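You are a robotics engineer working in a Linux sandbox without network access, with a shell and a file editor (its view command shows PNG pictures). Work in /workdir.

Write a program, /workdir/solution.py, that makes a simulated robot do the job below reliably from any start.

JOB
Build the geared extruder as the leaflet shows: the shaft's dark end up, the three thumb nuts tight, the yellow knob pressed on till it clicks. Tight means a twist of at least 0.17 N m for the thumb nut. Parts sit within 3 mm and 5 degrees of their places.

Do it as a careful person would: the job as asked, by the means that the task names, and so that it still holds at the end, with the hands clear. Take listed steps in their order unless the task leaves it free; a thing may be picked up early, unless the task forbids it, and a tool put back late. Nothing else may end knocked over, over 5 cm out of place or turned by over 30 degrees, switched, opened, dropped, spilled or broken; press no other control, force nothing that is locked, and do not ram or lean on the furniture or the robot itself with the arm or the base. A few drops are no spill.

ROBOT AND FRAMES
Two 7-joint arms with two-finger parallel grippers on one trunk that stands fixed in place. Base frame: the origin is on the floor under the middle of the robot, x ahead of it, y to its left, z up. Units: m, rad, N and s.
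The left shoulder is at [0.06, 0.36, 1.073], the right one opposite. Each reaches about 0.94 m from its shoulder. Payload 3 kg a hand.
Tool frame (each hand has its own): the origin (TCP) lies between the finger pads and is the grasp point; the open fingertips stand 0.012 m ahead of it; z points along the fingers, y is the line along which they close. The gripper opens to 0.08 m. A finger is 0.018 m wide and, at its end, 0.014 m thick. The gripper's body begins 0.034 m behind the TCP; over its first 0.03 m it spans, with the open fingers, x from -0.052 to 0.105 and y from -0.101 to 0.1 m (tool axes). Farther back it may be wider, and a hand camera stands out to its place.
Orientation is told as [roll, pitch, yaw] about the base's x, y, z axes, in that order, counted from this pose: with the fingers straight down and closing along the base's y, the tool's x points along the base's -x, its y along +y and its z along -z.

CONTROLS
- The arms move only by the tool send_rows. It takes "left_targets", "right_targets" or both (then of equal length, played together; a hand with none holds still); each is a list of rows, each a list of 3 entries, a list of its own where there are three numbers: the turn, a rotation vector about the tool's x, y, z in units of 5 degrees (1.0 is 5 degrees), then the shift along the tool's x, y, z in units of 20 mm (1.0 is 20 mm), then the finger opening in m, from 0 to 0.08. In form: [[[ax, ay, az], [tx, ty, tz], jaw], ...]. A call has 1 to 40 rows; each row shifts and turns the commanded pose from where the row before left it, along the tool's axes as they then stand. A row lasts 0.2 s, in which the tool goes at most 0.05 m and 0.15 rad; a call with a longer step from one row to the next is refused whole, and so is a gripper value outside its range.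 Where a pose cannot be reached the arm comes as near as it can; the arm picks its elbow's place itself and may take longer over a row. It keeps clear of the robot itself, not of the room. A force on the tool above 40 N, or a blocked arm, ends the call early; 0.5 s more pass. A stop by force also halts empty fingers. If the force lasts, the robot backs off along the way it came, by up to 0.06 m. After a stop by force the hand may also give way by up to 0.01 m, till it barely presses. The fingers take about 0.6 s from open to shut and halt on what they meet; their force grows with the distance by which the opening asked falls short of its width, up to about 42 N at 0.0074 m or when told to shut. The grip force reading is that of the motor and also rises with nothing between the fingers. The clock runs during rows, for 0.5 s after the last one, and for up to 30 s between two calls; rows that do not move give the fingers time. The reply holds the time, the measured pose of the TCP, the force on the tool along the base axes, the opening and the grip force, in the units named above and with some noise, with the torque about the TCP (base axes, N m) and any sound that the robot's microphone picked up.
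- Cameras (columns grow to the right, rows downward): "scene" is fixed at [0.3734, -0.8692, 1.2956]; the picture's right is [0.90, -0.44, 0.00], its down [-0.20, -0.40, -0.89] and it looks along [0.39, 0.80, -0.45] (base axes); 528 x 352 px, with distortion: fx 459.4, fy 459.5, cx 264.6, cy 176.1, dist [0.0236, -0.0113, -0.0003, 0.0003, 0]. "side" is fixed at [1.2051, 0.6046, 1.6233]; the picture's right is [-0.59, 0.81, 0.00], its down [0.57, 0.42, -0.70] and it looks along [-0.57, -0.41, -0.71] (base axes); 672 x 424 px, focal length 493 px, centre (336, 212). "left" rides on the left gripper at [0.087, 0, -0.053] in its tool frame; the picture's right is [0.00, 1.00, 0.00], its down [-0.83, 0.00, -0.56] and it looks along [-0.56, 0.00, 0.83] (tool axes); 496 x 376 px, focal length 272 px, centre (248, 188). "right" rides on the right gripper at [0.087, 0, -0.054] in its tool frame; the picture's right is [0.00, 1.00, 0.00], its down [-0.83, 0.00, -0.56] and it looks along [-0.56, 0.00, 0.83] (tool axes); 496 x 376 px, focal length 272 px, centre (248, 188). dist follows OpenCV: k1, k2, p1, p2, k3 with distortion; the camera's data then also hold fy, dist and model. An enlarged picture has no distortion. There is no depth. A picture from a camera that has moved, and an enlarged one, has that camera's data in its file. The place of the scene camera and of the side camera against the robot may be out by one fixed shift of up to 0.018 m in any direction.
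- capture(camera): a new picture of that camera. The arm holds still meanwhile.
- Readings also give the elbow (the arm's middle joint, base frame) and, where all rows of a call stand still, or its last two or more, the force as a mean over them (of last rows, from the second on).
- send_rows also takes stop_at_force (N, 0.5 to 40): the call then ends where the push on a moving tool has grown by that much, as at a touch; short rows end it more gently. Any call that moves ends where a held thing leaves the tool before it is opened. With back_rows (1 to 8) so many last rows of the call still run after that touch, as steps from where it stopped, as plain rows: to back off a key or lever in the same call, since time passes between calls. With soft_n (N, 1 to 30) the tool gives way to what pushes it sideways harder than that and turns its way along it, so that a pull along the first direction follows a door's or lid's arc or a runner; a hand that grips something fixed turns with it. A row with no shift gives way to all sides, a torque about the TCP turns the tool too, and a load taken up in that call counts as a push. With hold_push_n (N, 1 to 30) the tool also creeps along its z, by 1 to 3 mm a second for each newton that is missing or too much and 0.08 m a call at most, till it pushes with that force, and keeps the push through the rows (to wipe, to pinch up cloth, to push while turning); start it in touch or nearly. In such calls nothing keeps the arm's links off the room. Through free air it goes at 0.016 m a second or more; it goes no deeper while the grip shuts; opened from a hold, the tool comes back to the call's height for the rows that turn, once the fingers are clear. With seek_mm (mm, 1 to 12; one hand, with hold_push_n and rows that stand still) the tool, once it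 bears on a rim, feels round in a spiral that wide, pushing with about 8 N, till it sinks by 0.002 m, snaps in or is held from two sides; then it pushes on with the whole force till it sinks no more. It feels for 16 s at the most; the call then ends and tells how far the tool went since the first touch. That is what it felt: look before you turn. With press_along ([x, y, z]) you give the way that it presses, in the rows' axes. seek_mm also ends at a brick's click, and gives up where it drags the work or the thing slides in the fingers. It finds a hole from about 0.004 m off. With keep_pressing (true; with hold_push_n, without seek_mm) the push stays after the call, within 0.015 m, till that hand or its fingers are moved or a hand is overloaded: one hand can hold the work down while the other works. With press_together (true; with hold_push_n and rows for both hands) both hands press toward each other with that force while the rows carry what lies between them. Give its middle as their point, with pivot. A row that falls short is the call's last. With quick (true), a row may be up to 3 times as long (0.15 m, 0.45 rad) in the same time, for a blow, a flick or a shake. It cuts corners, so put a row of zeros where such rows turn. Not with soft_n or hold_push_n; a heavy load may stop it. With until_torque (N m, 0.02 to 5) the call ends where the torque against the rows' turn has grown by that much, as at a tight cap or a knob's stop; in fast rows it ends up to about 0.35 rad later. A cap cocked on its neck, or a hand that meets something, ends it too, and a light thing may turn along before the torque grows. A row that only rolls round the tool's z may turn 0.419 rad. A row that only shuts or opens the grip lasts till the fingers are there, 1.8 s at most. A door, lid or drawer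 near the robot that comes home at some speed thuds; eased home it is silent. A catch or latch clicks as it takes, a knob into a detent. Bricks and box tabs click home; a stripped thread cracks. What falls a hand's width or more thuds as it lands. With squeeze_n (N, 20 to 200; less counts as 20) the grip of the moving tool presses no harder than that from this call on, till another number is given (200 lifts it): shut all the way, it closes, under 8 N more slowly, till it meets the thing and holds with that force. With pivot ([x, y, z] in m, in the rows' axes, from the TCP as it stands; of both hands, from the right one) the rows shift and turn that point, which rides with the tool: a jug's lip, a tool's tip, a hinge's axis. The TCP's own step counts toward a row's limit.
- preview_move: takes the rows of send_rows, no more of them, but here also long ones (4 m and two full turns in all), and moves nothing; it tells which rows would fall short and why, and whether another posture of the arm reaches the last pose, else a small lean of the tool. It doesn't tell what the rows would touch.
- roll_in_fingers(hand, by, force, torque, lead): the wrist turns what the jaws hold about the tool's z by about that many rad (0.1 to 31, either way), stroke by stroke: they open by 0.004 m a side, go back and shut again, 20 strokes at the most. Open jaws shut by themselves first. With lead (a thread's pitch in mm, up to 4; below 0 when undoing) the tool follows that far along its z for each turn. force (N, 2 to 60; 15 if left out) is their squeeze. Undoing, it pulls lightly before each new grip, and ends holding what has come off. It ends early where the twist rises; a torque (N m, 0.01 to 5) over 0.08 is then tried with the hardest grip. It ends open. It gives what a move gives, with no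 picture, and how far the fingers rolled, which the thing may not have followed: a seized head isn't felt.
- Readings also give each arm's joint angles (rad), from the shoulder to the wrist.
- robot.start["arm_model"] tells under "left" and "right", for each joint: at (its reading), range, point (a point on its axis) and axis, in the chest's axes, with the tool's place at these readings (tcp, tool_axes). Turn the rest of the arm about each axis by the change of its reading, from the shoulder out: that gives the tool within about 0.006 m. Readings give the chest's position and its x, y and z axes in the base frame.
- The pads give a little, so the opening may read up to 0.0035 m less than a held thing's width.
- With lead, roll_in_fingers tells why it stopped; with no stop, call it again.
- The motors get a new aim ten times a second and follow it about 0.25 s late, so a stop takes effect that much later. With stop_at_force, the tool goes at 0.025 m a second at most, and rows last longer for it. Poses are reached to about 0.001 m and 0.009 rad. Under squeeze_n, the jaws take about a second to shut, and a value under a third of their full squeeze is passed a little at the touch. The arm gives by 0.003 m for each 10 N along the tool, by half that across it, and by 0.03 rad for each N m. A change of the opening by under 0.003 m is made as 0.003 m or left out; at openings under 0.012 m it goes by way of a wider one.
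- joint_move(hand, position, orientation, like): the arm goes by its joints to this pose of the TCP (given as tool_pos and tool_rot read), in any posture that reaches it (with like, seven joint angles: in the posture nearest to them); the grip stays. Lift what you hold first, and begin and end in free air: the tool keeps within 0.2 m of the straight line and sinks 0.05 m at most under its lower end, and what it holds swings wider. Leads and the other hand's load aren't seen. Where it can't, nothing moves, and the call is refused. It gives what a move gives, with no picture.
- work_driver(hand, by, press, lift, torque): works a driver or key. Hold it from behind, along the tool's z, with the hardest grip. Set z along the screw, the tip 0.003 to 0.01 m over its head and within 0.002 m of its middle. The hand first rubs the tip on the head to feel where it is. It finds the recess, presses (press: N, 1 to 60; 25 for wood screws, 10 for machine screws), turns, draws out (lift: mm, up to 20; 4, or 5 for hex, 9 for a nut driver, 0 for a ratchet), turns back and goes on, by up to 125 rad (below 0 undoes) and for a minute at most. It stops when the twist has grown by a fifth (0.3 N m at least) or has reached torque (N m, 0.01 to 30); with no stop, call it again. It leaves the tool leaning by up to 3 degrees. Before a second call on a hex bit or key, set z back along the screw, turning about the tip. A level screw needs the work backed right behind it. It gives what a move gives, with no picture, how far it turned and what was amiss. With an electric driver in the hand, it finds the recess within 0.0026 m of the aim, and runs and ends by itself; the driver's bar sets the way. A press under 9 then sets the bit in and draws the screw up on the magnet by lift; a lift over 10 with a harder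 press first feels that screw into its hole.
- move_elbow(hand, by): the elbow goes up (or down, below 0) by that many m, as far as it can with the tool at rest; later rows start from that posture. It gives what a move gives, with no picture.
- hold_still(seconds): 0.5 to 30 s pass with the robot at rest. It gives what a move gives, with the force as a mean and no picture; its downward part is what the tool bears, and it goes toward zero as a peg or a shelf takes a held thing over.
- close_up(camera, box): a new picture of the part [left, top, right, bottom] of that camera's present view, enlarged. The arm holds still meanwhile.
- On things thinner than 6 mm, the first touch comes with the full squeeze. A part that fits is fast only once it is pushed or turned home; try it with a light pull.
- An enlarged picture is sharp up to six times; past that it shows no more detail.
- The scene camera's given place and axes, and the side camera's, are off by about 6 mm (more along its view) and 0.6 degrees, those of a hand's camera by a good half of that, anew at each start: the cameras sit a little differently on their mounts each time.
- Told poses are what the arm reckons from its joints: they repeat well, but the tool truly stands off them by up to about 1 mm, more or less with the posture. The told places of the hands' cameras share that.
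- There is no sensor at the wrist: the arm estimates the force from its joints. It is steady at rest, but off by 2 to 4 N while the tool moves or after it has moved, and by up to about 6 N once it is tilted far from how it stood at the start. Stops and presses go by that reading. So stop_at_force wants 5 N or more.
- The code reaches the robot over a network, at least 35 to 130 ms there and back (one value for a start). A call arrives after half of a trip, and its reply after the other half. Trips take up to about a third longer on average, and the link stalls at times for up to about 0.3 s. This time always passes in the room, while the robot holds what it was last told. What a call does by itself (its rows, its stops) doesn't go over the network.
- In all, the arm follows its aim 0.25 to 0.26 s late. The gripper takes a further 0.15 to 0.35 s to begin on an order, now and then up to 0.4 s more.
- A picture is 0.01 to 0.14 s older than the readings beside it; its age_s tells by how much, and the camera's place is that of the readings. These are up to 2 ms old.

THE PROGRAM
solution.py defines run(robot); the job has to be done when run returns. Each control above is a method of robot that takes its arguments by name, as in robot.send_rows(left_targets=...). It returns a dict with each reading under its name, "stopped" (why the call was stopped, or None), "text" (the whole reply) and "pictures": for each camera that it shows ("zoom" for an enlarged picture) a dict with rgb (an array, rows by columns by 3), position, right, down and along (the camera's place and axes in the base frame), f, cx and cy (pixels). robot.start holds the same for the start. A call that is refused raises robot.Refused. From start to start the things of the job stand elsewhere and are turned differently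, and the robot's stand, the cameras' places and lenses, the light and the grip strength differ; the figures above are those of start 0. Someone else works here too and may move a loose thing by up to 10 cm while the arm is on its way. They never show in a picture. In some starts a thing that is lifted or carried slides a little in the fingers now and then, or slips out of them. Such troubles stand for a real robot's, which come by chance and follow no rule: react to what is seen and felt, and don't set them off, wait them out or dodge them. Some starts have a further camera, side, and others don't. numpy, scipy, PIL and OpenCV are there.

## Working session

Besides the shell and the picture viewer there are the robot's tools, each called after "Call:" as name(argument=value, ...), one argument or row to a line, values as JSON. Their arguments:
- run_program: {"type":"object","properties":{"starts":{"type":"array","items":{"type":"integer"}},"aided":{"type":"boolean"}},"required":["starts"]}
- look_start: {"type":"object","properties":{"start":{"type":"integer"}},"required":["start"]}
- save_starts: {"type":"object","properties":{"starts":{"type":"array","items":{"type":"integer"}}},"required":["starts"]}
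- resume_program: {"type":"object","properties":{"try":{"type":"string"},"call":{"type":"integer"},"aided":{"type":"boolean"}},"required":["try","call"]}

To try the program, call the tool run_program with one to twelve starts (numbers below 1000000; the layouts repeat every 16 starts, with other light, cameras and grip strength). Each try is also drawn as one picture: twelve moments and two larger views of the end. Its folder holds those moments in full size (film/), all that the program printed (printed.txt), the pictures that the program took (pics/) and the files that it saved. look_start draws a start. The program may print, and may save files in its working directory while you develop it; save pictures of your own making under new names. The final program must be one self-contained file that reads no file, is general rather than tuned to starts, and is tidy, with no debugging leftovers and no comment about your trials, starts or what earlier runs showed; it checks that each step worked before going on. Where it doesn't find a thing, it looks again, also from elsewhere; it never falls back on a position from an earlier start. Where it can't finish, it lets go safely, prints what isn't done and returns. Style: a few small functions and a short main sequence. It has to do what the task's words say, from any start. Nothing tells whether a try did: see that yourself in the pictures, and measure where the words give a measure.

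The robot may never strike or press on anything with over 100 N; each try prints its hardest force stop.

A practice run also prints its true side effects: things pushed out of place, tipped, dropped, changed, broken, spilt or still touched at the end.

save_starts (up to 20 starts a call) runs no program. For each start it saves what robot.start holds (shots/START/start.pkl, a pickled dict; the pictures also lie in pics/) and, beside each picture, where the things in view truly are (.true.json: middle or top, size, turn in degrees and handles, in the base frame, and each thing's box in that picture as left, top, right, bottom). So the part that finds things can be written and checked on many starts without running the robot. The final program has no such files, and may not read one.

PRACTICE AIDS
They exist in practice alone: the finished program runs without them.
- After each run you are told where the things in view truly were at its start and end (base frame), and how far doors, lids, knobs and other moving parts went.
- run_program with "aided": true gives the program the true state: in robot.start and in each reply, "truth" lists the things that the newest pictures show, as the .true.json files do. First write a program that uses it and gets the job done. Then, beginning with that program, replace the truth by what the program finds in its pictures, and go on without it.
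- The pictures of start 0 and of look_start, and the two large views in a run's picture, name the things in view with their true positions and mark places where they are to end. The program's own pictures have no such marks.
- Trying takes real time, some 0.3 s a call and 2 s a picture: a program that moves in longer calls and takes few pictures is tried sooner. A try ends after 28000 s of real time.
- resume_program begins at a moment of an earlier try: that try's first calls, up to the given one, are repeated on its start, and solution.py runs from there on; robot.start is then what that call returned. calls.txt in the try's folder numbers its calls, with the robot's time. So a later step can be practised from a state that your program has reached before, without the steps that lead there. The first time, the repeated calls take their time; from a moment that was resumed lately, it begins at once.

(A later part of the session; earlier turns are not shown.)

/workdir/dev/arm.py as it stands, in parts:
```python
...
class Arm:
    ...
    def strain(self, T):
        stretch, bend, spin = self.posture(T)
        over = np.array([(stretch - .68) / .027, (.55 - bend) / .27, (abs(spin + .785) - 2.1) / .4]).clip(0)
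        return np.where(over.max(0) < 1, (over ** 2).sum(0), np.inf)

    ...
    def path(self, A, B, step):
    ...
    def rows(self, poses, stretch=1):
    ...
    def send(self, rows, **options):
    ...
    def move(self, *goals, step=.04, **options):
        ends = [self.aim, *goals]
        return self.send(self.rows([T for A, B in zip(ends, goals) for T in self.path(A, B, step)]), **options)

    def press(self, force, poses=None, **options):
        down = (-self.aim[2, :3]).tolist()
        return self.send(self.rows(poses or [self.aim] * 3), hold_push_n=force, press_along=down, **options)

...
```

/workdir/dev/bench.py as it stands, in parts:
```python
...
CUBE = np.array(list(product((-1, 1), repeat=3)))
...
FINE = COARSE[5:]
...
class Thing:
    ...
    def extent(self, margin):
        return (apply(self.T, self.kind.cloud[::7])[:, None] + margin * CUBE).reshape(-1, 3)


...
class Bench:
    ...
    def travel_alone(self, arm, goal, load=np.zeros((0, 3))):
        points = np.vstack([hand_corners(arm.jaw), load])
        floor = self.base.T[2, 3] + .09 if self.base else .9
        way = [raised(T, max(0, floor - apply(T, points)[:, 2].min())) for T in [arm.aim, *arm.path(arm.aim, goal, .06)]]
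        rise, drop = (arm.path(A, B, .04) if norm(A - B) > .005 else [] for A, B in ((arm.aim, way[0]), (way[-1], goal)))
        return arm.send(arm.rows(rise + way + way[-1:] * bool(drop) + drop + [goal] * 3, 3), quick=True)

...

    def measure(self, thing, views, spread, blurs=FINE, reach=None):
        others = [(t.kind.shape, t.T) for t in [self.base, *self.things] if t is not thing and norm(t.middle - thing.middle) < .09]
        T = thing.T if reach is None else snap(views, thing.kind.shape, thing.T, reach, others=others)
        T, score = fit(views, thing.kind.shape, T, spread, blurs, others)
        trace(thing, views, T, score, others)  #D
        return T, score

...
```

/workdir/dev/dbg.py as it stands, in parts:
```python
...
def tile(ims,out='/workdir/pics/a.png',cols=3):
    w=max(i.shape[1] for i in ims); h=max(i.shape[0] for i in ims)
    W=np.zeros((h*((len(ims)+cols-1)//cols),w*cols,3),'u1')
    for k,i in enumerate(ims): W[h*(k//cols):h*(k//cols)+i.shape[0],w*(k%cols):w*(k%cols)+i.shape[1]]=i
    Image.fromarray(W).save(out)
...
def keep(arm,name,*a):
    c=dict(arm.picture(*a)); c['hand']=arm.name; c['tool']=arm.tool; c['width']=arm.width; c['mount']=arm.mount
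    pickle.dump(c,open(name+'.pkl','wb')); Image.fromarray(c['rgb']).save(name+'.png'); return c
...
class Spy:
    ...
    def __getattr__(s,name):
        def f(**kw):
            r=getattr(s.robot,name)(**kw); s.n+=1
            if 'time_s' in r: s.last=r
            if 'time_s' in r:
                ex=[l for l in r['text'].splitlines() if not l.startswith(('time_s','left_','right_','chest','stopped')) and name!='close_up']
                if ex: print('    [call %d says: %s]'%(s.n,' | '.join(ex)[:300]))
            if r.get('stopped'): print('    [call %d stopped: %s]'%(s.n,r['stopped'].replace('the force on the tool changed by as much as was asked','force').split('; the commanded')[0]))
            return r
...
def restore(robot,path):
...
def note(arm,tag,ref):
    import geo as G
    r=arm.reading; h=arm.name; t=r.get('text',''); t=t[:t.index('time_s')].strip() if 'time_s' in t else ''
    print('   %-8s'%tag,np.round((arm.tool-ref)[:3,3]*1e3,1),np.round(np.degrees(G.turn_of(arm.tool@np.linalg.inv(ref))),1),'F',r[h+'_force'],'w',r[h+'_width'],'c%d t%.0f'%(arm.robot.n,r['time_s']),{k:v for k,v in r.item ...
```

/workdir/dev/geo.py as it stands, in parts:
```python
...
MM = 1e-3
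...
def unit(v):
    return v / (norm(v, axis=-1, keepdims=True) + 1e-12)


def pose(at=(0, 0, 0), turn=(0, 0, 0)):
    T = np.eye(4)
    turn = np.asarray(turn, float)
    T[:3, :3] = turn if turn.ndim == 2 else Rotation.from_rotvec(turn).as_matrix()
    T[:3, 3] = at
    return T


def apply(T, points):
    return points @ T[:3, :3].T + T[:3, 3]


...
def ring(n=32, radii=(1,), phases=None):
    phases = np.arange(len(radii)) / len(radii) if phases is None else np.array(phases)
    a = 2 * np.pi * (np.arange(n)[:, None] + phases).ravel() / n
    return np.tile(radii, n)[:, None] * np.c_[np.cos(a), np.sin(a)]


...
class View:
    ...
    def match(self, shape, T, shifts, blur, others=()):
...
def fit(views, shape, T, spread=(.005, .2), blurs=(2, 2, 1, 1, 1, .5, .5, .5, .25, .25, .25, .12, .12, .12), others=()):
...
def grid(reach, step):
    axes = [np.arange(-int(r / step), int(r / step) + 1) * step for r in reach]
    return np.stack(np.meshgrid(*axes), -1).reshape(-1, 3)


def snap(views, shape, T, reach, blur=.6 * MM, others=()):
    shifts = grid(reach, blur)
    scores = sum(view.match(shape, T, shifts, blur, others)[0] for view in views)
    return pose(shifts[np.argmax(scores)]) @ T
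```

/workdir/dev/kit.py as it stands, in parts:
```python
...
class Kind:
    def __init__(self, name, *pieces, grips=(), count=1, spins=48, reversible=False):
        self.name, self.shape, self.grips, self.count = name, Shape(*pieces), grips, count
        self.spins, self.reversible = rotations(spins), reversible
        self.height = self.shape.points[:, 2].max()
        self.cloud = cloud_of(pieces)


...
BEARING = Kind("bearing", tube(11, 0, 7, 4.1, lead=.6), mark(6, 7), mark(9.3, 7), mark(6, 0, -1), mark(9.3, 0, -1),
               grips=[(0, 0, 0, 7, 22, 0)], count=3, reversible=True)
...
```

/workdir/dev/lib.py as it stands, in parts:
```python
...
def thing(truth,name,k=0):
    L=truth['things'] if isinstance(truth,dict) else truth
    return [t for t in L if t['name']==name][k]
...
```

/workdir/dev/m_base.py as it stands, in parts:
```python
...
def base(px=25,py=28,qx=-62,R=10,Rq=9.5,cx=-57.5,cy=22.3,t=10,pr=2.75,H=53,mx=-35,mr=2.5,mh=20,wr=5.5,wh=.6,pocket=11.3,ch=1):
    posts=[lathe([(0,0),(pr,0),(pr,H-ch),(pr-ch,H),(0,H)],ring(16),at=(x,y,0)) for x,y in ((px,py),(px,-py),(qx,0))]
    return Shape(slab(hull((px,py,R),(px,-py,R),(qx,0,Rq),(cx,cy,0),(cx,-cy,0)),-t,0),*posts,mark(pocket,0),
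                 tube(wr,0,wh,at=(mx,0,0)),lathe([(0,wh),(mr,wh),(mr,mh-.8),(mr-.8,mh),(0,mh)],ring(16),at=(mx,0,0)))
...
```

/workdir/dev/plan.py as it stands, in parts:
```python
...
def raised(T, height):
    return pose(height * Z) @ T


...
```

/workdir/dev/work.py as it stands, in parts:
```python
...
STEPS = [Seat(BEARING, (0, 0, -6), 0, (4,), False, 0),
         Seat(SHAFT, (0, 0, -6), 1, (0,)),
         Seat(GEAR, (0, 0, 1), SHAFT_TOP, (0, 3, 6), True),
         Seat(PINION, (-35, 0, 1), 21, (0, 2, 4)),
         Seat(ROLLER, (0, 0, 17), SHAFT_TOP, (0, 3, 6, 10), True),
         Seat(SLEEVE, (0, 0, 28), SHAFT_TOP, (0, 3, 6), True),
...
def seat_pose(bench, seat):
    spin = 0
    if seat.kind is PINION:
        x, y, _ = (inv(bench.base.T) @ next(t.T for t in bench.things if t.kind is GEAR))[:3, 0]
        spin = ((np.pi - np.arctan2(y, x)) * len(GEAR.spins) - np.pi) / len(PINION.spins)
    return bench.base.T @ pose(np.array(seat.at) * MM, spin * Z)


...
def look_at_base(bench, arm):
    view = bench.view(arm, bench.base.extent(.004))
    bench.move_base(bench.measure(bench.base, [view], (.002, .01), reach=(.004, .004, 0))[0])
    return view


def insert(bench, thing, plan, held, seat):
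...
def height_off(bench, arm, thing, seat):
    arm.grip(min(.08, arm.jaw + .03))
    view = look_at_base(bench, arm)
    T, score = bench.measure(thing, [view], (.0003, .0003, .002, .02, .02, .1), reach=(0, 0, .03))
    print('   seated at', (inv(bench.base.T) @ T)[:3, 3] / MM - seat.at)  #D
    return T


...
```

Call:
run_program(
  starts=[8,10],
  aided=true,
)

```text
start 8: the program crashed; ended at 144 s after 77 calls; force stops 0; side effects: none; picture: runs/016_start8/film.png
truly, at the start (base frame, m): sealed bearing middle [0.745, 0.025, 0.758], turned -90.0 degrees; sealed bearing middle [0.745, 0.085, 0.758], turned -90.0 degrees; sealed bearing middle [0.745, 0.145, 0.758], turned -90.0 degrees; drive shaft middle [0.745, 0.205, 0.78], turned -90.0 degrees; large gear middle [0.82, 0.11, 0.763], turned -90.0 degrees; pinion middle [0.765, -0.013, 0.758], turned -134.0 degrees; brass drive roller middle [0.661, 0.215, 0.745], turned 50.0 degrees; nylon sleeve middle [0.855, 0.195, 0.759], turned -90.0 degrees; idler bridge middle [0.785, -0.22, 0.767], turned -90.0 degrees; long spacer middle [0.724, -0.062, 0.767], turned -96.0 degrees; bearing cover middle [0.835, -0.324, 0.763], turned -90.0 degrees; thumb nut middle [0.781, -0.49, 0.747], turned 74.0 degrees; thumb nut middle [0.693, -0.382, 0.756], turned -107.0 degrees; thumb nut middle [0.653, -0.434, 0.747], turned -63.0 degrees; feed knob middle [0.699, -0.335, 0.757], turned -25.0 degrees; extruder base middle [0.795, -0.096, 0.8], turned -90.0 degrees
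truly, at the end (base frame, m): sealed bearing middle [0.796, -0.115, 0.795], turned -84.0 degrees; sealed bearing middle [0.745, 0.085, 0.758], turned -90.0 degrees; sealed bearing middle [0.745, 0.145, 0.758], turned -90.0 degrees; drive shaft middle [0.796, -0.115, 0.823], turned -37.0 degrees; large gear middle [0.647, -0.004, 0.748], turned -45.0 degrees; pinion middle [0.765, -0.013, 0.758], turned -134.0 degrees; brass drive roller middle [0.661, 0.215, 0.745], turned 50.0 degrees; nylon sleeve middle [0.855, 0.195, 0.759], turned -90.0 degrees; idler bridge middle [0.785, -0.22, 0.767], turned -90.0 degrees; long spacer middle [0.724, -0.062, 0.767], turned -95.0 degrees; bearing cover middle [0.835, -0.324, 0.763], turned -90.0 degrees; thumb nut middle [0.781, -0.49, 0.747], turned 74.0 degrees; thumb nut middle [0.693, -0.382, 0.756], turned -107.0 degrees; thumb nut middle [0.653, -0.434, 0.747], turned -63.0 degrees; feed knob middle [0.699, -0.335, 0.757], turned -25.0 degrees; extruder base middle [0.795, -0.096, 0.8], turned -90.0 degrees
Traceback (most recent call last):
  File "solution.py", line 14, in run
    checkpoint(b,robot,i); print('wall',time.strftime('%X'),'cpu %.0f'%time.process_time()); mount(b,seat)
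                                                                                             ~~~~~^^^^^^^^
  File "/workdir/dev/work.py", line 220, in mount
    held = pick(bench, thing, plan)
  File "/workdir/dev/work.py", line 118, in pick
    raise Trouble("it is not where it was")
work.Trouble: it is not where it was

start 10: the program crashed; ended at 114 s after 55 calls; force stops 0; side effects: extruder bearing low is still touched; picture: runs/016_start10/film.png
truly, at the start (base frame, m): sealed bearing middle [0.745, 0.075, 0.758], turned -90.0 degrees; sealed bearing middle [0.745, 0.135, 0.758], turned -90.0 degrees; sealed bearing middle [0.745, 0.195, 0.758], turned -90.0 degrees; drive shaft middle [0.745, 0.255, 0.78], turned -90.0 degrees; large gear middle [0.695, -0.046, 0.757], turned 84.0 degrees; pinion middle [0.8, 0.142, 0.758], turned 72.0 degrees; brass drive roller middle [0.706, 0.258, 0.754], turned -112.0 degrees; nylon sleeve middle [0.855, 0.245, 0.759], turned -90.0 degrees; idler bridge middle [0.692, -0.164, 0.767], turned -8.0 degrees; long spacer middle [0.774, -0.243, 0.767], turned 71.0 degrees; bearing cover middle [0.835, -0.274, 0.763], turned -90.0 degrees; thumb nut middle [0.793, -0.437, 0.747], turned -127.0 degrees; thumb nut middle [0.866, -0.413, 0.749], turned -102.0 degrees; thumb nut middle [0.725, -0.356, 0.756], turned 118.0 degrees; feed knob middle [0.77, -0.302, 0.757], turned -93.0 degrees
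truly, at the end (base frame, m): sealed bearing middle [0.796, -0.065, 0.798], turned 179.0 degrees; sealed bearing middle [0.745, 0.135, 0.758], turned -90.0 degrees; sealed bearing middle [0.745, 0.195, 0.758], turned -90.0 degrees; drive shaft middle [0.745, 0.255, 0.78], turned -90.0 degrees; large gear middle [0.695, -0.046, 0.757], turned 84.0 degrees; pinion middle [0.8, 0.142, 0.758], turned 72.0 degrees; brass drive roller middle [0.706, 0.258, 0.754], turned -112.0 degrees; nylon sleeve middle [0.855, 0.245, 0.759], turned -90.0 degrees; idler bridge middle [0.692, -0.164, 0.767], turned -8.0 degrees; long spacer middle [0.774, -0.243, 0.767], turned 71.0 degrees; bearing cover middle [0.835, -0.274, 0.763], turned -90.0 degrees; thumb nut middle [0.793, -0.437, 0.747], turned -127.0 degrees; thumb nut middle [0.866, -0.413, 0.749], turned -102.0 degrees; thumb nut middle [0.725, -0.356, 0.756], turned 118.0 degrees; feed knob middle [0.77, -0.302, 0.757], turned -93.0 degrees; extruder base middle [0.796, -0.046, 0.8], turned -90.0 degrees
Traceback (most recent call last):
  File "solution.py", line 14, in run
    checkpoint(b,robot,i); print('wall',time.strftime('%X'),'cpu %.0f'%time.process_time()); mount(b,seat)
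                                                                                             ~~~~~^^^^^^^^
  File "/workdir/dev/work.py", line 231, in mount
    T = height_off(bench, push_home(bench, thing, seat), thing, seat)
                          ~~~~~~~~~^^^^^^^^^^^^^^^^^^^^
  File "/workdir/dev/work.py", line 206, in push_home
    arm.press(force, [arm.aim] * 5)
    ~~~~~~~~~^^^^^^^^^^^^^^^^^^^^^^
  File "/workdir/dev/arm.py", line 129, in press
    return self.send(self.rows(poses or [self.aim] * 3), hold_push_n=force, press_along=down, **options)
           ~~~~~~~~~^^^^^^^^^^^^^^^^^^^^^^^^^^^^^^^^^^^^^^^^^^^^^^^^^^^^^^^^^^^^^^^^^^^^^^^^^^^^^^^^^^^^
  File "/workdir/dev/arm.py", line 115, in send
    stopped = self.call("send_rows", **{self.name + "_targets": rows[k:k + 40]}, **options)["stopped"]
              ~~~~~~~~~^^^^^^^^^^^^^^^^^^^^^^^^^^^^^^^^^^^^^^^^^^^^^^^^^^^^^^^^^^^^^^^^^^^^
  File "/workdir/dev/arm.py", line 62, in call
    reply = getattr(self.robot, control)(**args)
  File "/workdir/dev/dbg.py", line 63, in f
    r=getattr(s.robot,name)(**kw); s.n+=1
Refused: 34 is not a number from 1 to 30
```

```bash
cd /workdir; cut -c1-190 runs/016_start8/log.txt; sed -n 12,200p runs/016_start10/log.txt | cut -c1-190;  python3 -c "
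import sys; sys.path.insert(0,'/workdir/dev')
from dbg import *
import glob
tile([np.array(Image.open(f)) for f in sorted(glob.glob('runs/016_start8/f0*.jpg'))[-3:]+sorted(glob.glob('runs/016_start10/f0*.jpg'))[-3:]],cols=3)
"
```

```text
    [call 1 says: left joints allow a turn about the tool's z of: [4.712, -1.745]]
    [call 2 says: right joints allow a turn about the tool's z of: [0.873, -5.411]]
    f001_base score 0.79 moved [ 0.75 -2.56 -2.12] turned [ 0.4 -0.1 -0.1] at [ 795.8 -117.6  795.9] tilt 0.4
    [call 4 says: right joints allow a turn about the tool's z of: [2.094, -3.84]]
    f002_base score 0.81 moved [3.11 1.49 0.74] turned [ 0.3 -0.2 -0. ] at [ 798.1 -113.5  798.7] tilt 0.4
    [call 6 says: right joints allow a turn about the tool's z of: [2.967, -4.014]]
    f003_base score 0.84 moved [-2.52 -0.22 -1.57] turned [ 0.  -0.1 -0.2] at [ 792.5 -115.2  796.4] tilt 0.1
    [call 8 says: right joints allow a turn about the tool's z of: [3.316, -2.443]]
    f004_base score 0.79 moved [-1.45  2.41 -1.62] turned [ 0.1 -0.  -0. ] at [ 793.6 -112.6  796.4] tilt 0.1
    [call 10 says: right joints allow a turn about the tool's z of: [5.236, -0.873]]
    f005_base score 0.79 moved [-2.42 -1.17  1.11] turned [-0.  -0.1 -0.1] at [ 792.6 -116.2  799.1] tilt 0.1
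  calibration right [-0.06 -3.12 -0.49] [ 0.01 -0.11 -0.11] base [ 0.35  0.21 -0.19] [ 0.16 -0.08  0.01] rms [0.03 0.06 0.21 0.12 0.09 0.05]
    [call 12 says: right joints allow a turn about the tool's z of: [5.934, -0.524]]
    [call 13 says: left joints allow a turn about the tool's z of: [5.411, -0.698]]
    f006_base score 0.83 moved [-2.74 -1.25 -0.1 ] turned [-0.   0.2 -0. ] at [ 792.6 -116.1  797.7] tilt 0.1
    [call 15 says: left joints allow a turn about the tool's z of: [3.84, -2.269]]
    f007_base score 0.89 moved [ 0.29  3.69 -1.67] turned [-0.  -0.   0.1] at [ 795.6 -111.1  796.1] tilt 0.2
    [call 17 says: left joints allow a turn about the tool's z of: [2.269, -3.665]]
    f008_base score 0.87 moved [ 3.11 -0.48  0.31] turned [-0.2  0.1 -0. ] at [ 798.5 -115.3  798.1] tilt 0.1
    [call 19 says: left joints allow a turn about the tool's z of: [1.92, -4.887]]
    f009_base score 0.84 moved [ 2.17 -1.78 -0.08] turned [-0.1  0.3  0. ] at [ 797.5 -116.6  797.7] tilt 0.2
    [call 21 says: left joints allow a turn about the tool's z of: [0.698, -5.411]]
    f010_base score 0.81 moved [ 0.38 -2.34 -0.86] turned [-0.1  0.3  0.1] at [ 795.7 -117.2  797. ] tilt 0.2
  calibration left [-2.26  2.42 -0.35] [ 0.11 -0.09 -0.08] base [ 0.05  0.81 -0.09] [-0.09  0.13  0.11] rms [0.09 0.04 0.18 0.03 0.05 0.02]
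== checkpoint 0 call 22 t 34
wall 10:04:36 cpu 2
bearing direct right cost 6.0 pitch 0 tcp [ 0.  0. 16.] z -2.0 closing -90 call 22
    [call 23 says: left joints allow a turn about the tool's z of: [0.524, -5.934]]
    [call 24 says: right joints allow a turn about the tool's z of: [3.142, -2.967]]
    f011_bearing score 0.61 moved [ 0.35  0.48 -0.42] turned [0.5 0.  0.2] at [745.4  25.5 754.1] tilt 0.5
    [call 26 says: right joints allow a turn about the tool's z of: [3.142, -2.967]]
    [call 27 says: right joints allow a turn about the tool's z of: [3.142, -2.967]]
   at grasp [ 0.1 -0.  -0.2] [0.1 0.  0.1] F [-1.1, 0.0, 0.4] w 0.0321 c27 t50 
    [call 28 says: right joints allow a turn about the tool's z of: [3.142, -2.967]]
    [call 29 says: right joints allow a turn about the tool's z of: [3.142, -2.967]]
   lifted   [-0.1  0.2 19.7] [0.1 0.  0.1] F [0.4, -0.3, -0.5] w 0.0204 c29 t53 
    [call 30 says: right joints allow a turn about the tool's z of: [3.491, -2.618]]
    f012_bearing score 0.63 moved [-0.1   0.56  0.29] turned [-1.3  0.1 -0. ] at [ 794.9 -113.5  872.9] tilt 1.2
   in hand [-0.56  0.1  -0.29] tool [-0.56  0.23 15.63]
    f013_base score 0.82 moved [-0.32 -1.05  0.16] turned [-0.  -0.1 -0.1] at [ 795.1 -115.   797.9] tilt 0.1
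    [call 33 says: right joints allow a turn about the tool's z of: [3.491, -2.618]]
   slid     [0.  0.3 0.5] [-0.3 -0.1 -0.3] F [-0.8, -1.4, -1.3] w 0.0204 c33 t62 
    [call 34 says: right joints allow a turn about the tool's z of: [3.491, -2.618]]
    [call 35 says: right joints allow a turn about the tool's z of: [3.491, -2.618]]
    [call 36 says: right joints allow a turn about the tool's z of: [3.491, -2.618]]
    f014_base score 0.80 moved [ 0.12  0.03 -0.05] turned [-0.   0.1 -0. ] at [ 795.2 -115.   797.8] tilt 0.0
    f015_bearing score 0.68 moved [ 0.28 -0.06  3.99] turned [ 0.5 -0.3 -0.4] at [ 795.5 -115.1  795.8] tilt 0.6
   seated at [0.06 0.27 3.99]
   push right cost 0.4 pitch 0
    [call 38 says: right joints allow a turn about the tool's z of: [3.491, -2.618]]
    f016_base score 0.83 moved [ 0.12 -0.2   0.15] turned [ 0.1 -0.  -0. ] at [ 795.3 -115.2  798. ] tilt 0.1
    [call 40 says: right joints allow a turn about the tool's z of: [3.491, -2.618]]
    [call 41 says: right joints allow a turn about the tool's z of: [3.491, -2.618]]
    [call 42 says: right joints allow a turn about the tool's z of: [3.491, -2.618]]
   push 12  [0.8 0.6 5. ] [ 0.1 -0.3 -0.3] F [-2.5, -0.6, 11.6] w 0.0 c42 t75 
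    [call 43 says: right joints allow a turn about the tool's z of: [3.491, -2.618]]
   push 20  [1.5 1.  0.2] [ 0.2 -0.3 -0.3] F [-4.9, -1.2, 15.5] w 0.0 c43 t77 
    [call 44 says: right joints allow a turn about the tool's z of: [3.491, -2.618]]
    [call 45 says: right joints allow a turn about the tool's z of: [3.491, -2.618]]
    f017_base score 0.82 moved [-0.36 -0.41  0.01] turned [-0.  -0.  -0.2] at [ 795.  -115.6  798. ] tilt 0.0
    f018_bearing score 0.76 moved [ 0.38 -0.01 -0.43] turned [-0.2  0.1  0.1] at [ 795.4 -115.6  791.6] tilt 0.2
   seated at [ 0.01  0.38 -0.43]
== checkpoint 1 call 46 t 80
wall 10:05:58 cpu 6
shaft direct left cost 3.2 pitch -29 tcp [-2.34  0.   53.84] z -6.0 closing 142 call 46
    [call 47 says: right joints allow a turn about the tool's z of: [3.491, -2.443]]
    [call 48 says: left joints allow a turn about the tool's z of: [2.443, -4.014]]
    f019_shaft score 0.65 moved [ 0.25  1.93 -0.3 ] turned [ 0.1 -0.  -0.3] at [745.2 206.9 748.7] tilt 0.1
    [call 50 says: left joints allow a turn about the tool's z of: [2.443, -4.014]]
    [call 51 says: left joints allow a turn about the tool's z of: [2.443, -4.189]]
   at grasp [-0.3 -0.4  0.1] [-0.   0.  -0.1] F [0.4, -3.0, 0.1] w 0.0169 c51 t92 
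    [call 52 says: left joints allow a turn about the tool's z of: [2.443, -4.189]]
    [call 53 says: left joints allow a turn about the tool's z of: [2.443, -4.189]]
   lifted   [-0.2 -0.1 19.8] [-0.   0.  -0.1] F [1.8, -0.2, -2.4] w 0.0073 c53 t94 
    [call 54 says: left joints allow a turn about the tool's z of: [3.84, -2.443]]
    f020_shaft score 0.81 moved [ 0.11 -0.38 -0.13] turned [-0.  -0.1  0. ] at [ 796.4 -116.2  873. ] tilt 0.2
   in hand [-0.22 -0.23  0.27] tool [24.27  0.04 48.32]
    f021_base score 0.87 moved [ 0.21  1.06 -0.35] turned [0.  0.  0.2] at [ 795.2 -114.6  797.6] tilt 0.1
    [call 57 says: left joints allow a turn about the tool's z of: [3.84, -2.443]]
    [call 57 stopped: stopped in row 24 (left hand): force]
   slid     [ 1.4 -0.5  6.2] [-0.   0.2  0.3] F [0.4, 0.2, 0.7] w 0.0073 c57 t104 
    [call 58 says: left joints allow a turn about the tool's z of: [3.84, -2.443]]
   feel     [-0.1  0.1 -0.2] [-0. -0. -0.] F [-2.9, 2.2, 8.6] w 0.0071 c58 t105 
    [call 59 says: left joints allow a turn about the tool's z of: [3.84, -2.443]]
   feel     [ 0.4 -0.3 -0.3] [ 0.2 -0.1  0.1] F [-5.4, 3.5, 5.9] w 0.0071 c59 t107 
    [call 60 says: left joints allow a turn about the tool's z of: [3.84, -2.443]]
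   feel     [ 0.1  1.  -6.1] [-0.  -0.5  0. ] F [1.3, 0.0, 4.7] w 0.0071 c60 t108 
    [call 61 says: left joints allow a turn about the tool's z of: [3.84, -2.443]]
    [call 62 says: left joints allow a turn about the tool's z of: [3.84, -2.443]]
    [call 63 says: left joints allow a turn about the tool's z of: [3.84, -2.443]]
    f022_base score 0.83 moved [0.74 0.66 0.13] turned [-0.1  0.  -0. ] at [ 795.9 -113.9  797.8] tilt 0.0
    f023_shaft score 0.80 moved [ 0.01 -0.01  0.08] turned [ 0.1 -0.  -0.2] at [ 795.9 -113.9  791.9] tilt 0.1
   seated at [0.01 0.01 0.08]
== checkpoint 2 call 64 t 113
wall 10:07:14 cpu 7
   costs [9.4, 2.4, 2.4]
large gear staging left cost 2.4 pitch -8 tcp [-1.11  0.   23.92] z -58.0 closing -157 call 64
    [call 65 says: left joints allow a turn about the tool's z of: [3.84, -2.269]]
    f024_gear score 0.69 moved [-0.82  1.26  0.5 ] turned [0.2 0.2 0.1] at [819.2 111.3 755.5] tilt 0.3
    [call 67 says: left joints allow a turn about the tool's z of: [3.84, -2.269]]
    [call 68 says: left joints allow a turn about the tool's z of: [3.84, -2.269]]
   at grasp [0.4 0.  0.3] [ 0.2 -0.1 -0.2] F [0.8, 2.1, 2.5] w 0.0293 c68 t122 
    [call 69 says: left joints allow a turn about the tool's z of: [3.84, -2.269]]
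    [call 70 says: left joints allow a turn about the tool's z of: [3.84, -2.269]]
   lifted   [-0.2  0.  19.7] [ 0.2 -0.1 -0.2] F [-1.4, 1.3, -3.2] w 0.0174 c70 t125 
    [call 71 says: left joints allow a turn about the tool's z of: [5.236, -1.571]]
    [call 72 says: left joints allow a turn about the tool's z of: [5.236, -1.571]]
    [call 73 says: left joints allow a turn about the tool's z of: [5.236, -1.571]]
    [call 74 says: left joints allow a turn about the tool's z of: [5.236, -1.571]]
large gear direct right cost 2.4 pitch 4 tcp [ 0.49  0.   22.98] z 4.0 closing -13 call 74
    [call 75 says: left joints allow a turn about the tool's z of: [5.585, -0.873]]
    [call 76 says: right joints allow a turn about the tool's z of: [3.142, -3.491]]
    f025_gear score 0.28 moved [ 1.35 -1.24 -0.09] turned [-1.6 -0.8  1.5] at [647.1  -5.5 740.8] tilt 1.7
  calibration right [ 1.65  4.57 -1.74] [-0.46  0.12  0.27] base [ 0.61 -0.31 -0.34] [ 0.17 -0.05 -0.02] rms [0.06 0.17 0.28 0.05 0.02 0.06]
    [call 12 says: right joints allow a turn about the tool's z of: [6.109, -0.349]]
    [call 13 says: left joints allow a turn about the tool's z of: [5.411, -0.873]]
    f006_base score 0.81 moved [ 1.08 -2.39 -2.43] turned [-0.4  0.3 -0.1] at [796.7 -67.7 795.2] tilt 0.3
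    [call 15 says: left joints allow a turn about the tool's z of: [3.84, -2.269]]
    f007_base score 0.86 moved [-0.57 -1.6  -3.71] turned [0.2 0.2 0.1] at [795.  -66.9 794. ] tilt 0.4
    [call 17 says: left joints allow a turn about the tool's z of: [2.443, -4.014]]
    f008_base score 0.83 moved [ 0.92  3.02 -2.47] turned [-0.2 -0.4 -0.2] at [796.5 -62.3 795.2] tilt 0.4
    [call 19 says: left joints allow a turn about the tool's z of: [1.745, -4.538]]
    f009_base score 0.81 moved [ 0.07  2.12 -3.3 ] turned [-0.4 -0.1 -0.1] at [795.7 -63.2 794.4] tilt 0.3
    [call 21 says: left joints allow a turn about the tool's z of: [1.047, -5.76]]
    f010_base score 0.82 moved [ 1.05  0.63 -2.91] turned [-0.4  0.  -0.1] at [796.7 -64.7 794.8] tilt 0.3
  calibration left [ 2.55  0.68 -3.17] [-0.23 -0.25 -0.08] base [-0.56  0.2  -0.01] [-0.14  0.08 -0.01] rms [0.15 0.15 0.15 0.04 0.07 0.04]
== checkpoint 0 call 22 t 34
wall 10:04:36 cpu 2
   costs [10.5, 6.2, 2.9]
bearing staging left cost 2.9 pitch 0 tcp [ 0.  0. 15.] z -58.0 closing 128 call 22
    [call 23 says: left joints allow a turn about the tool's z of: [3.665, -2.618]]
    f011_bearing score 0.59 moved [ 0.71 -0.2  -0.48] turned [-0.1  0.4 -0.2] at [745.7  74.8 754. ] tilt 0.4
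    [call 25 says: left joints allow a turn about the tool's z of: [3.665, -2.618]]
    [call 26 says: left joints allow a turn about the tool's z of: [3.665, -2.618]]
   at grasp [-0.1  0.3  0.4] [ 0.1 -0.2  0.1] F [-0.9, 0.9, -0.8] w 0.032 c26 t51 
    [call 27 says: left joints allow a turn about the tool's z of: [3.665, -2.618]]
    [call 28 says: left joints allow a turn about the tool's z of: [3.665, -2.618]]
   lifted   [ 0.1  0.3 19.5] [ 0.1 -0.2  0.1] F [-0.9, -0.1, 0.0] w 0.0205 c28 t54 
    [call 29 says: left joints allow a turn about the tool's z of: [3.665, -2.967]]
    [call 30 says: left joints allow a turn about the tool's z of: [3.665, -2.967]]
    [call 31 says: left joints allow a turn about the tool's z of: [3.665, -2.967]]
    [call 32 says: left joints allow a turn about the tool's z of: [3.665, -2.967]]
   costs [6.3, 6.2, 3.6]
bearing direct right cost 6.3 pitch 0 tcp [ 0.  0. 16.] z -2.0 closing -90 call 32
    [call 33 says: left joints allow a turn about the tool's z of: [4.014, -2.443]]
    [call 34 says: right joints allow a turn about the tool's z of: [4.712, -1.745]]
    f012_bearing score 0.63 moved [-0.3   0.61 -0.15] turned [0.3 0.5 1.1] at [644.   35.8 739.3] tilt 0.7
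    [call 36 says: right joints allow a turn about the tool's z of: [4.712, -1.745]]
    [call 37 says: right joints allow a turn about the tool's z of: [4.712, -1.745]]
   at grasp [-0.4 -0.2  0.4] [ 0.2  0.2 -0.1] F [-1.9, 1.3, 0.1] w 0.032 c37 t85 
    [call 38 says: right joints allow a turn about the tool's z of: [4.712, -1.745]]
    [call 39 says: right joints allow a turn about the tool's z of: [4.712, -1.745]]
   lifted   [ 0.8 -0.3 20. ] [ 0.2  0.2 -0.1] F [-0.9, 1.7, -0.6] w 0.0208 c39 t88 
    [call 40 says: right joints allow a turn about the tool's z of: [3.316, -2.618]]
    f013_bearing score 0.53 moved [-0.16  0.38 -0.17] turned [-0.6  0.   0. ] at [794.4 -64.6 872.9] tilt 0.7
   in hand [-0.38  0.16  0.18] tool [ 0.03 -0.04 16.6 ]
    f014_base score 0.73 moved [ 0.54 -0.24  0.09] turned [ 0.  -0.1 -0. ] at [795.6 -65.4 797.7] tilt 0.1
    [call 43 says: right joints allow a turn about the tool's z of: [3.316, -2.618]]
   slid     [0.  0.2 0.9] [-0.1  0.1 -0.3] F [-0.1, 2.2, 2.1] w 0.0208 c43 t96 
    [call 44 says: right joints allow a turn about the tool's z of: [3.316, -2.618]]
    [call 45 says: right joints allow a turn about the tool's z of: [3.316, -2.618]]
    [call 46 says: right joints allow a turn about the tool's z of: [3.316, -2.618]]
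    f015_base score 0.72 moved [-0.14 -0.01  0.19] turned [-0.1  0.  -0. ] at [795.4 -65.4 797.9] tilt 0.1
    f016_bearing score 0.63 moved [ 0.26 -0.08  3.93] turned [ 0.8 -0.  -0.3] at [795.7 -65.5 795.9] tilt 0.8
   seated at [0.09 0.26 3.93]
   push right cost 1.0 pitch -8
    [call 48 says: right joints allow a turn about the tool's z of: [3.491, -2.618]]
    f017_base score 0.74 moved [ 0.07  0.06 -0.11] turned [0. 0. 0.] at [795.5 -65.3 797.8] tilt 0.1
    [call 50 says: right joints allow a turn about the tool's z of: [3.491, -2.618]]
    [call 51 says: right joints allow a turn about the tool's z of: [3.491, -2.618]]
    [call 52 says: right joints allow a turn about the tool's z of: [3.491, -2.618]]
   push 12  [0.5 0.8 3.8] [-0.  -0.6 -0. ] F [-4.5, 2.8, 11.0] w 0.0 c52 t111 
    [call 53 says: right joints allow a turn about the tool's z of: [3.491, -2.618]]
   push 20  [0.8 1.1 3.1] [ 0.  -0.3 -0.2] F [-10.6, -0.3, 21.0] w 0.0 c53 t113 
    [call 54 says: right joints allow a turn about the tool's z of: [3.491, -2.618]]
   push 28  [0.9 1.1 3.1] [-0.  -0.6 -0.2] F [-12.0, -0.2, 28.2] w 0.0 c54 t114 
```

View /workdir/pics/a.png

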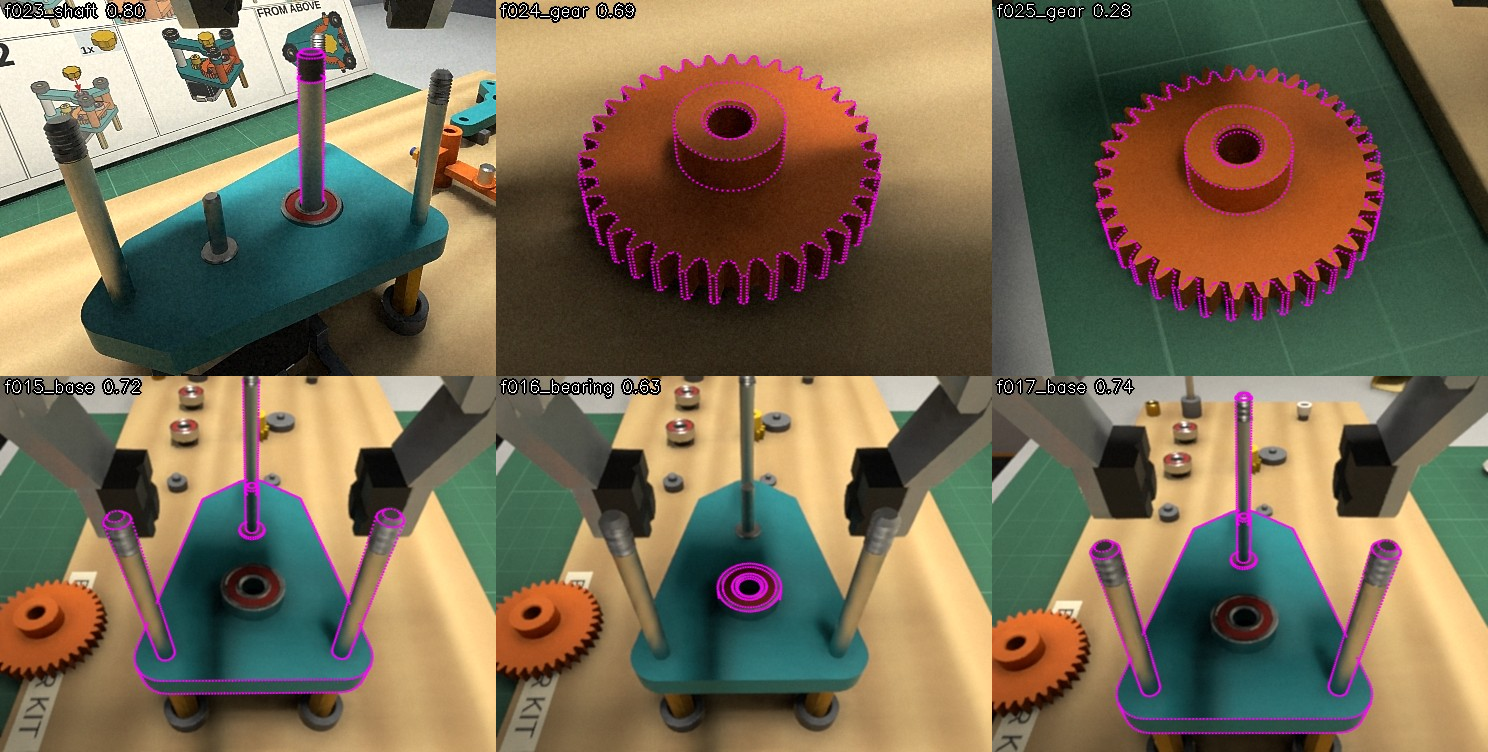

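```bash
cd /workdir; sed -i "s/if not l.startswith(('time_s','left_','right_','chest','stopped'))/if not l.startswith(('time_s','left_','right_','chest','stopped','left j','right j'))/" dev/dbg.py
cat > solution.py <<'E'
import sys,time; sys.path.insert(0,'/workdir/dev')
from dbg import *
from work import *
np.set_printoptions(precision=2,suppress=True,linewidth=150)
def run(robot):
    sys.stdout=open('log.txt','w',buffering=1)
    robot,b=restore(robot,'/workdir/runs/016_start10/ck_0.pkl')
    arm=b.arms[1]; arm.jaw=0; th=[t for t in b.things if t.kind is BEARING][0]; th.T=seat_pose(b,STEPS[0]); th.seated=True
    tool=raised(arm.tool,-.004)
    note(arm,'start',tool)
    out=unit((tool[:3,3]-arm.shoulder)*(1,1,0)); way=-Z-.3*out
    for k in range(14):
        st=arm.move(pose(way*MM)@arm.aim,step=.002); arm.aim=pose(way*MM*(k+1))@raised(tool,.004); note(arm,'k%d'%k,tool)
        if arm.reading['right_force'][2]>32: break
    arm.move(raised(arm.tool,.04),step=.008)
    T=height_off(b,arm,th,STEPS[0]); print(np.degrees((inv(b.base.T)@T)[:2,2]))
E
```

```text
(no output)
```

Call:
resume_program(
  try="016_start10",
  call=51,
)

```text
start 10: the program ran to its end; ended at 124 s after 17 calls; force stops 0; side effects: none; picture: runs/017_start10/film.png
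truly, at the start (base frame, m): sealed bearing middle [0.745, 0.075, 0.758], turned -90.0 degrees; sealed bearing middle [0.745, 0.135, 0.758], turned -90.0 degrees; sealed bearing middle [0.745, 0.195, 0.758], turned -90.0 degrees; drive shaft middle [0.745, 0.255, 0.78], turned -90.0 degrees; large gear middle [0.695, -0.046, 0.757], turned 84.0 degrees; pinion middle [0.8, 0.142, 0.758], turned 72.0 degrees; brass drive roller middle [0.706, 0.258, 0.754], turned -112.0 degrees; nylon sleeve middle [0.855, 0.245, 0.759], turned -90.0 degrees; idler bridge middle [0.692, -0.164, 0.767], turned -8.0 degrees; long spacer middle [0.774, -0.243, 0.767], turned 71.0 degrees; bearing cover middle [0.835, -0.274, 0.763], turned -90.0 degrees; thumb nut middle [0.793, -0.437, 0.747], turned -127.0 degrees; thumb nut middle [0.866, -0.413, 0.749], turned -102.0 degrees; thumb nut middle [0.725, -0.356, 0.756], turned 118.0 degrees; feed knob middle [0.77, -0.302, 0.757], turned -93.0 degrees
truly, at the end (base frame, m): sealed bearing middle [0.794, -0.066, 0.798], turned 179.0 degrees; sealed bearing middle [0.745, 0.135, 0.758], turned -90.0 degrees; sealed bearing middle [0.745, 0.195, 0.758], turned -90.0 degrees; drive shaft middle [0.745, 0.255, 0.78], turned -90.0 degrees; large gear middle [0.695, -0.046, 0.757], turned 84.0 degrees; pinion middle [0.8, 0.142, 0.758], turned 72.0 degrees; brass drive roller middle [0.706, 0.258, 0.754], turned -112.0 degrees; nylon sleeve middle [0.855, 0.245, 0.759], turned -90.0 degrees; idler bridge middle [0.692, -0.164, 0.767], turned -8.0 degrees; long spacer middle [0.774, -0.243, 0.767], turned 71.0 degrees; bearing cover middle [0.834, -0.275, 0.763], turned -90.0 degrees; thumb nut middle [0.793, -0.437, 0.747], turned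 -127.0 degrees; thumb nut middle [0.866, -0.414, 0.749], turned -102.0 degrees; thumb nut middle [0.725, -0.356, 0.756], turned 118.0 degrees; feed knob middle [0.77, -0.302, 0.757], turned -93.0 degrees; extruder base middle [0.794, -0.047, 0.8], turned -90.0 degrees
```

```bash
cd /workdir; cut -c1-190 runs/017_start10/log.txt
```

```text
   start    [0. 0. 4.] [-0.  0.  0.] F [-1.6, 1.8, 3.0] w 0.0 c22 t110 
   k0       [0.1 0.  4. ] [-0.1 -0.  -0. ] F [-3.1, 1.6, 5.1] w 0.0 c23 t110 
   k1       [0.4 0.  3.8] [ 0.  -0.1 -0. ] F [-0.4, 2.8, 6.0] w 0.0 c24 t111 
   k2       [0.4 0.  3.8] [ 0.1 -0.2 -0. ] F [-1.7, 2.4, 8.1] w 0.0 c25 t112 
   k3       [0.4 0.1 3.8] [ 0.1 -0.2 -0. ] F [-2.7, 2.2, 9.7] w 0.0 c26 t113 
   k4       [0.4 0.1 3.7] [ 0.1 -0.2 -0. ] F [0.7, 1.6, 10.4] w 0.0 c27 t113 
   k5       [0.4 0.1 3.7] [ 0.1 -0.2 -0. ] F [-0.6, 1.3, 11.9] w 0.0 c28 t114 
   k6       [0.  0.6 1.8] [ 0.2 -0.2  0.1] F [2.8, 4.4, 10.2] w 0.0 c29 t115 
   k7       [0.  0.6 1.8] [ 0.2 -0.2  0.1] F [2.1, 4.4, 12.0] w 0.0 c30 t116 
   k8       [0.  0.5 1.7] [ 0.2 -0.3  0.1] F [1.4, 4.0, 13.5] w 0.0 c31 t117 
   k9       [-0.1  0.4  1.7] [ 0.3 -0.4  0.1] F [3.2, 5.5, 14.2] w 0.0 c32 t117 
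   k10      [-0.2  0.4  1.7] [ 0.3 -0.4  0.1] F [2.8, 5.4, 15.8] w 0.0 c33 t118 
   k11      [-0.2  0.8  1.2] [ 0.3 -0.4  0.1] F [0.6, 4.8, 17.1] w 0.0 c34 t119 
   k12      [-0.3  0.7  1.2] [ 0.3 -0.5  0. ] F [3.1, 6.3, 17.6] w 0.0 c35 t120 
   k13      [-0.3  0.7  1.2] [ 0.3 -0.6 -0. ] F [2.3, 6.2, 19.1] w 0.0 c36 t120 
    f001_base score 0.73 moved [-0.52 -1.23  0.11] turned [-0.  -0.1 -0. ] at [794.5 -66.4 797.8] tilt 0.1
    f002_bearing score 0.39 moved [0.2  0.02 0.84] turned [-0.2 -0.  -0.1] at [794.7 -66.3 792.6] tilt 0.2
   seated at [-0.02  0.2   0.84]
[-0.2  -0.02]
```

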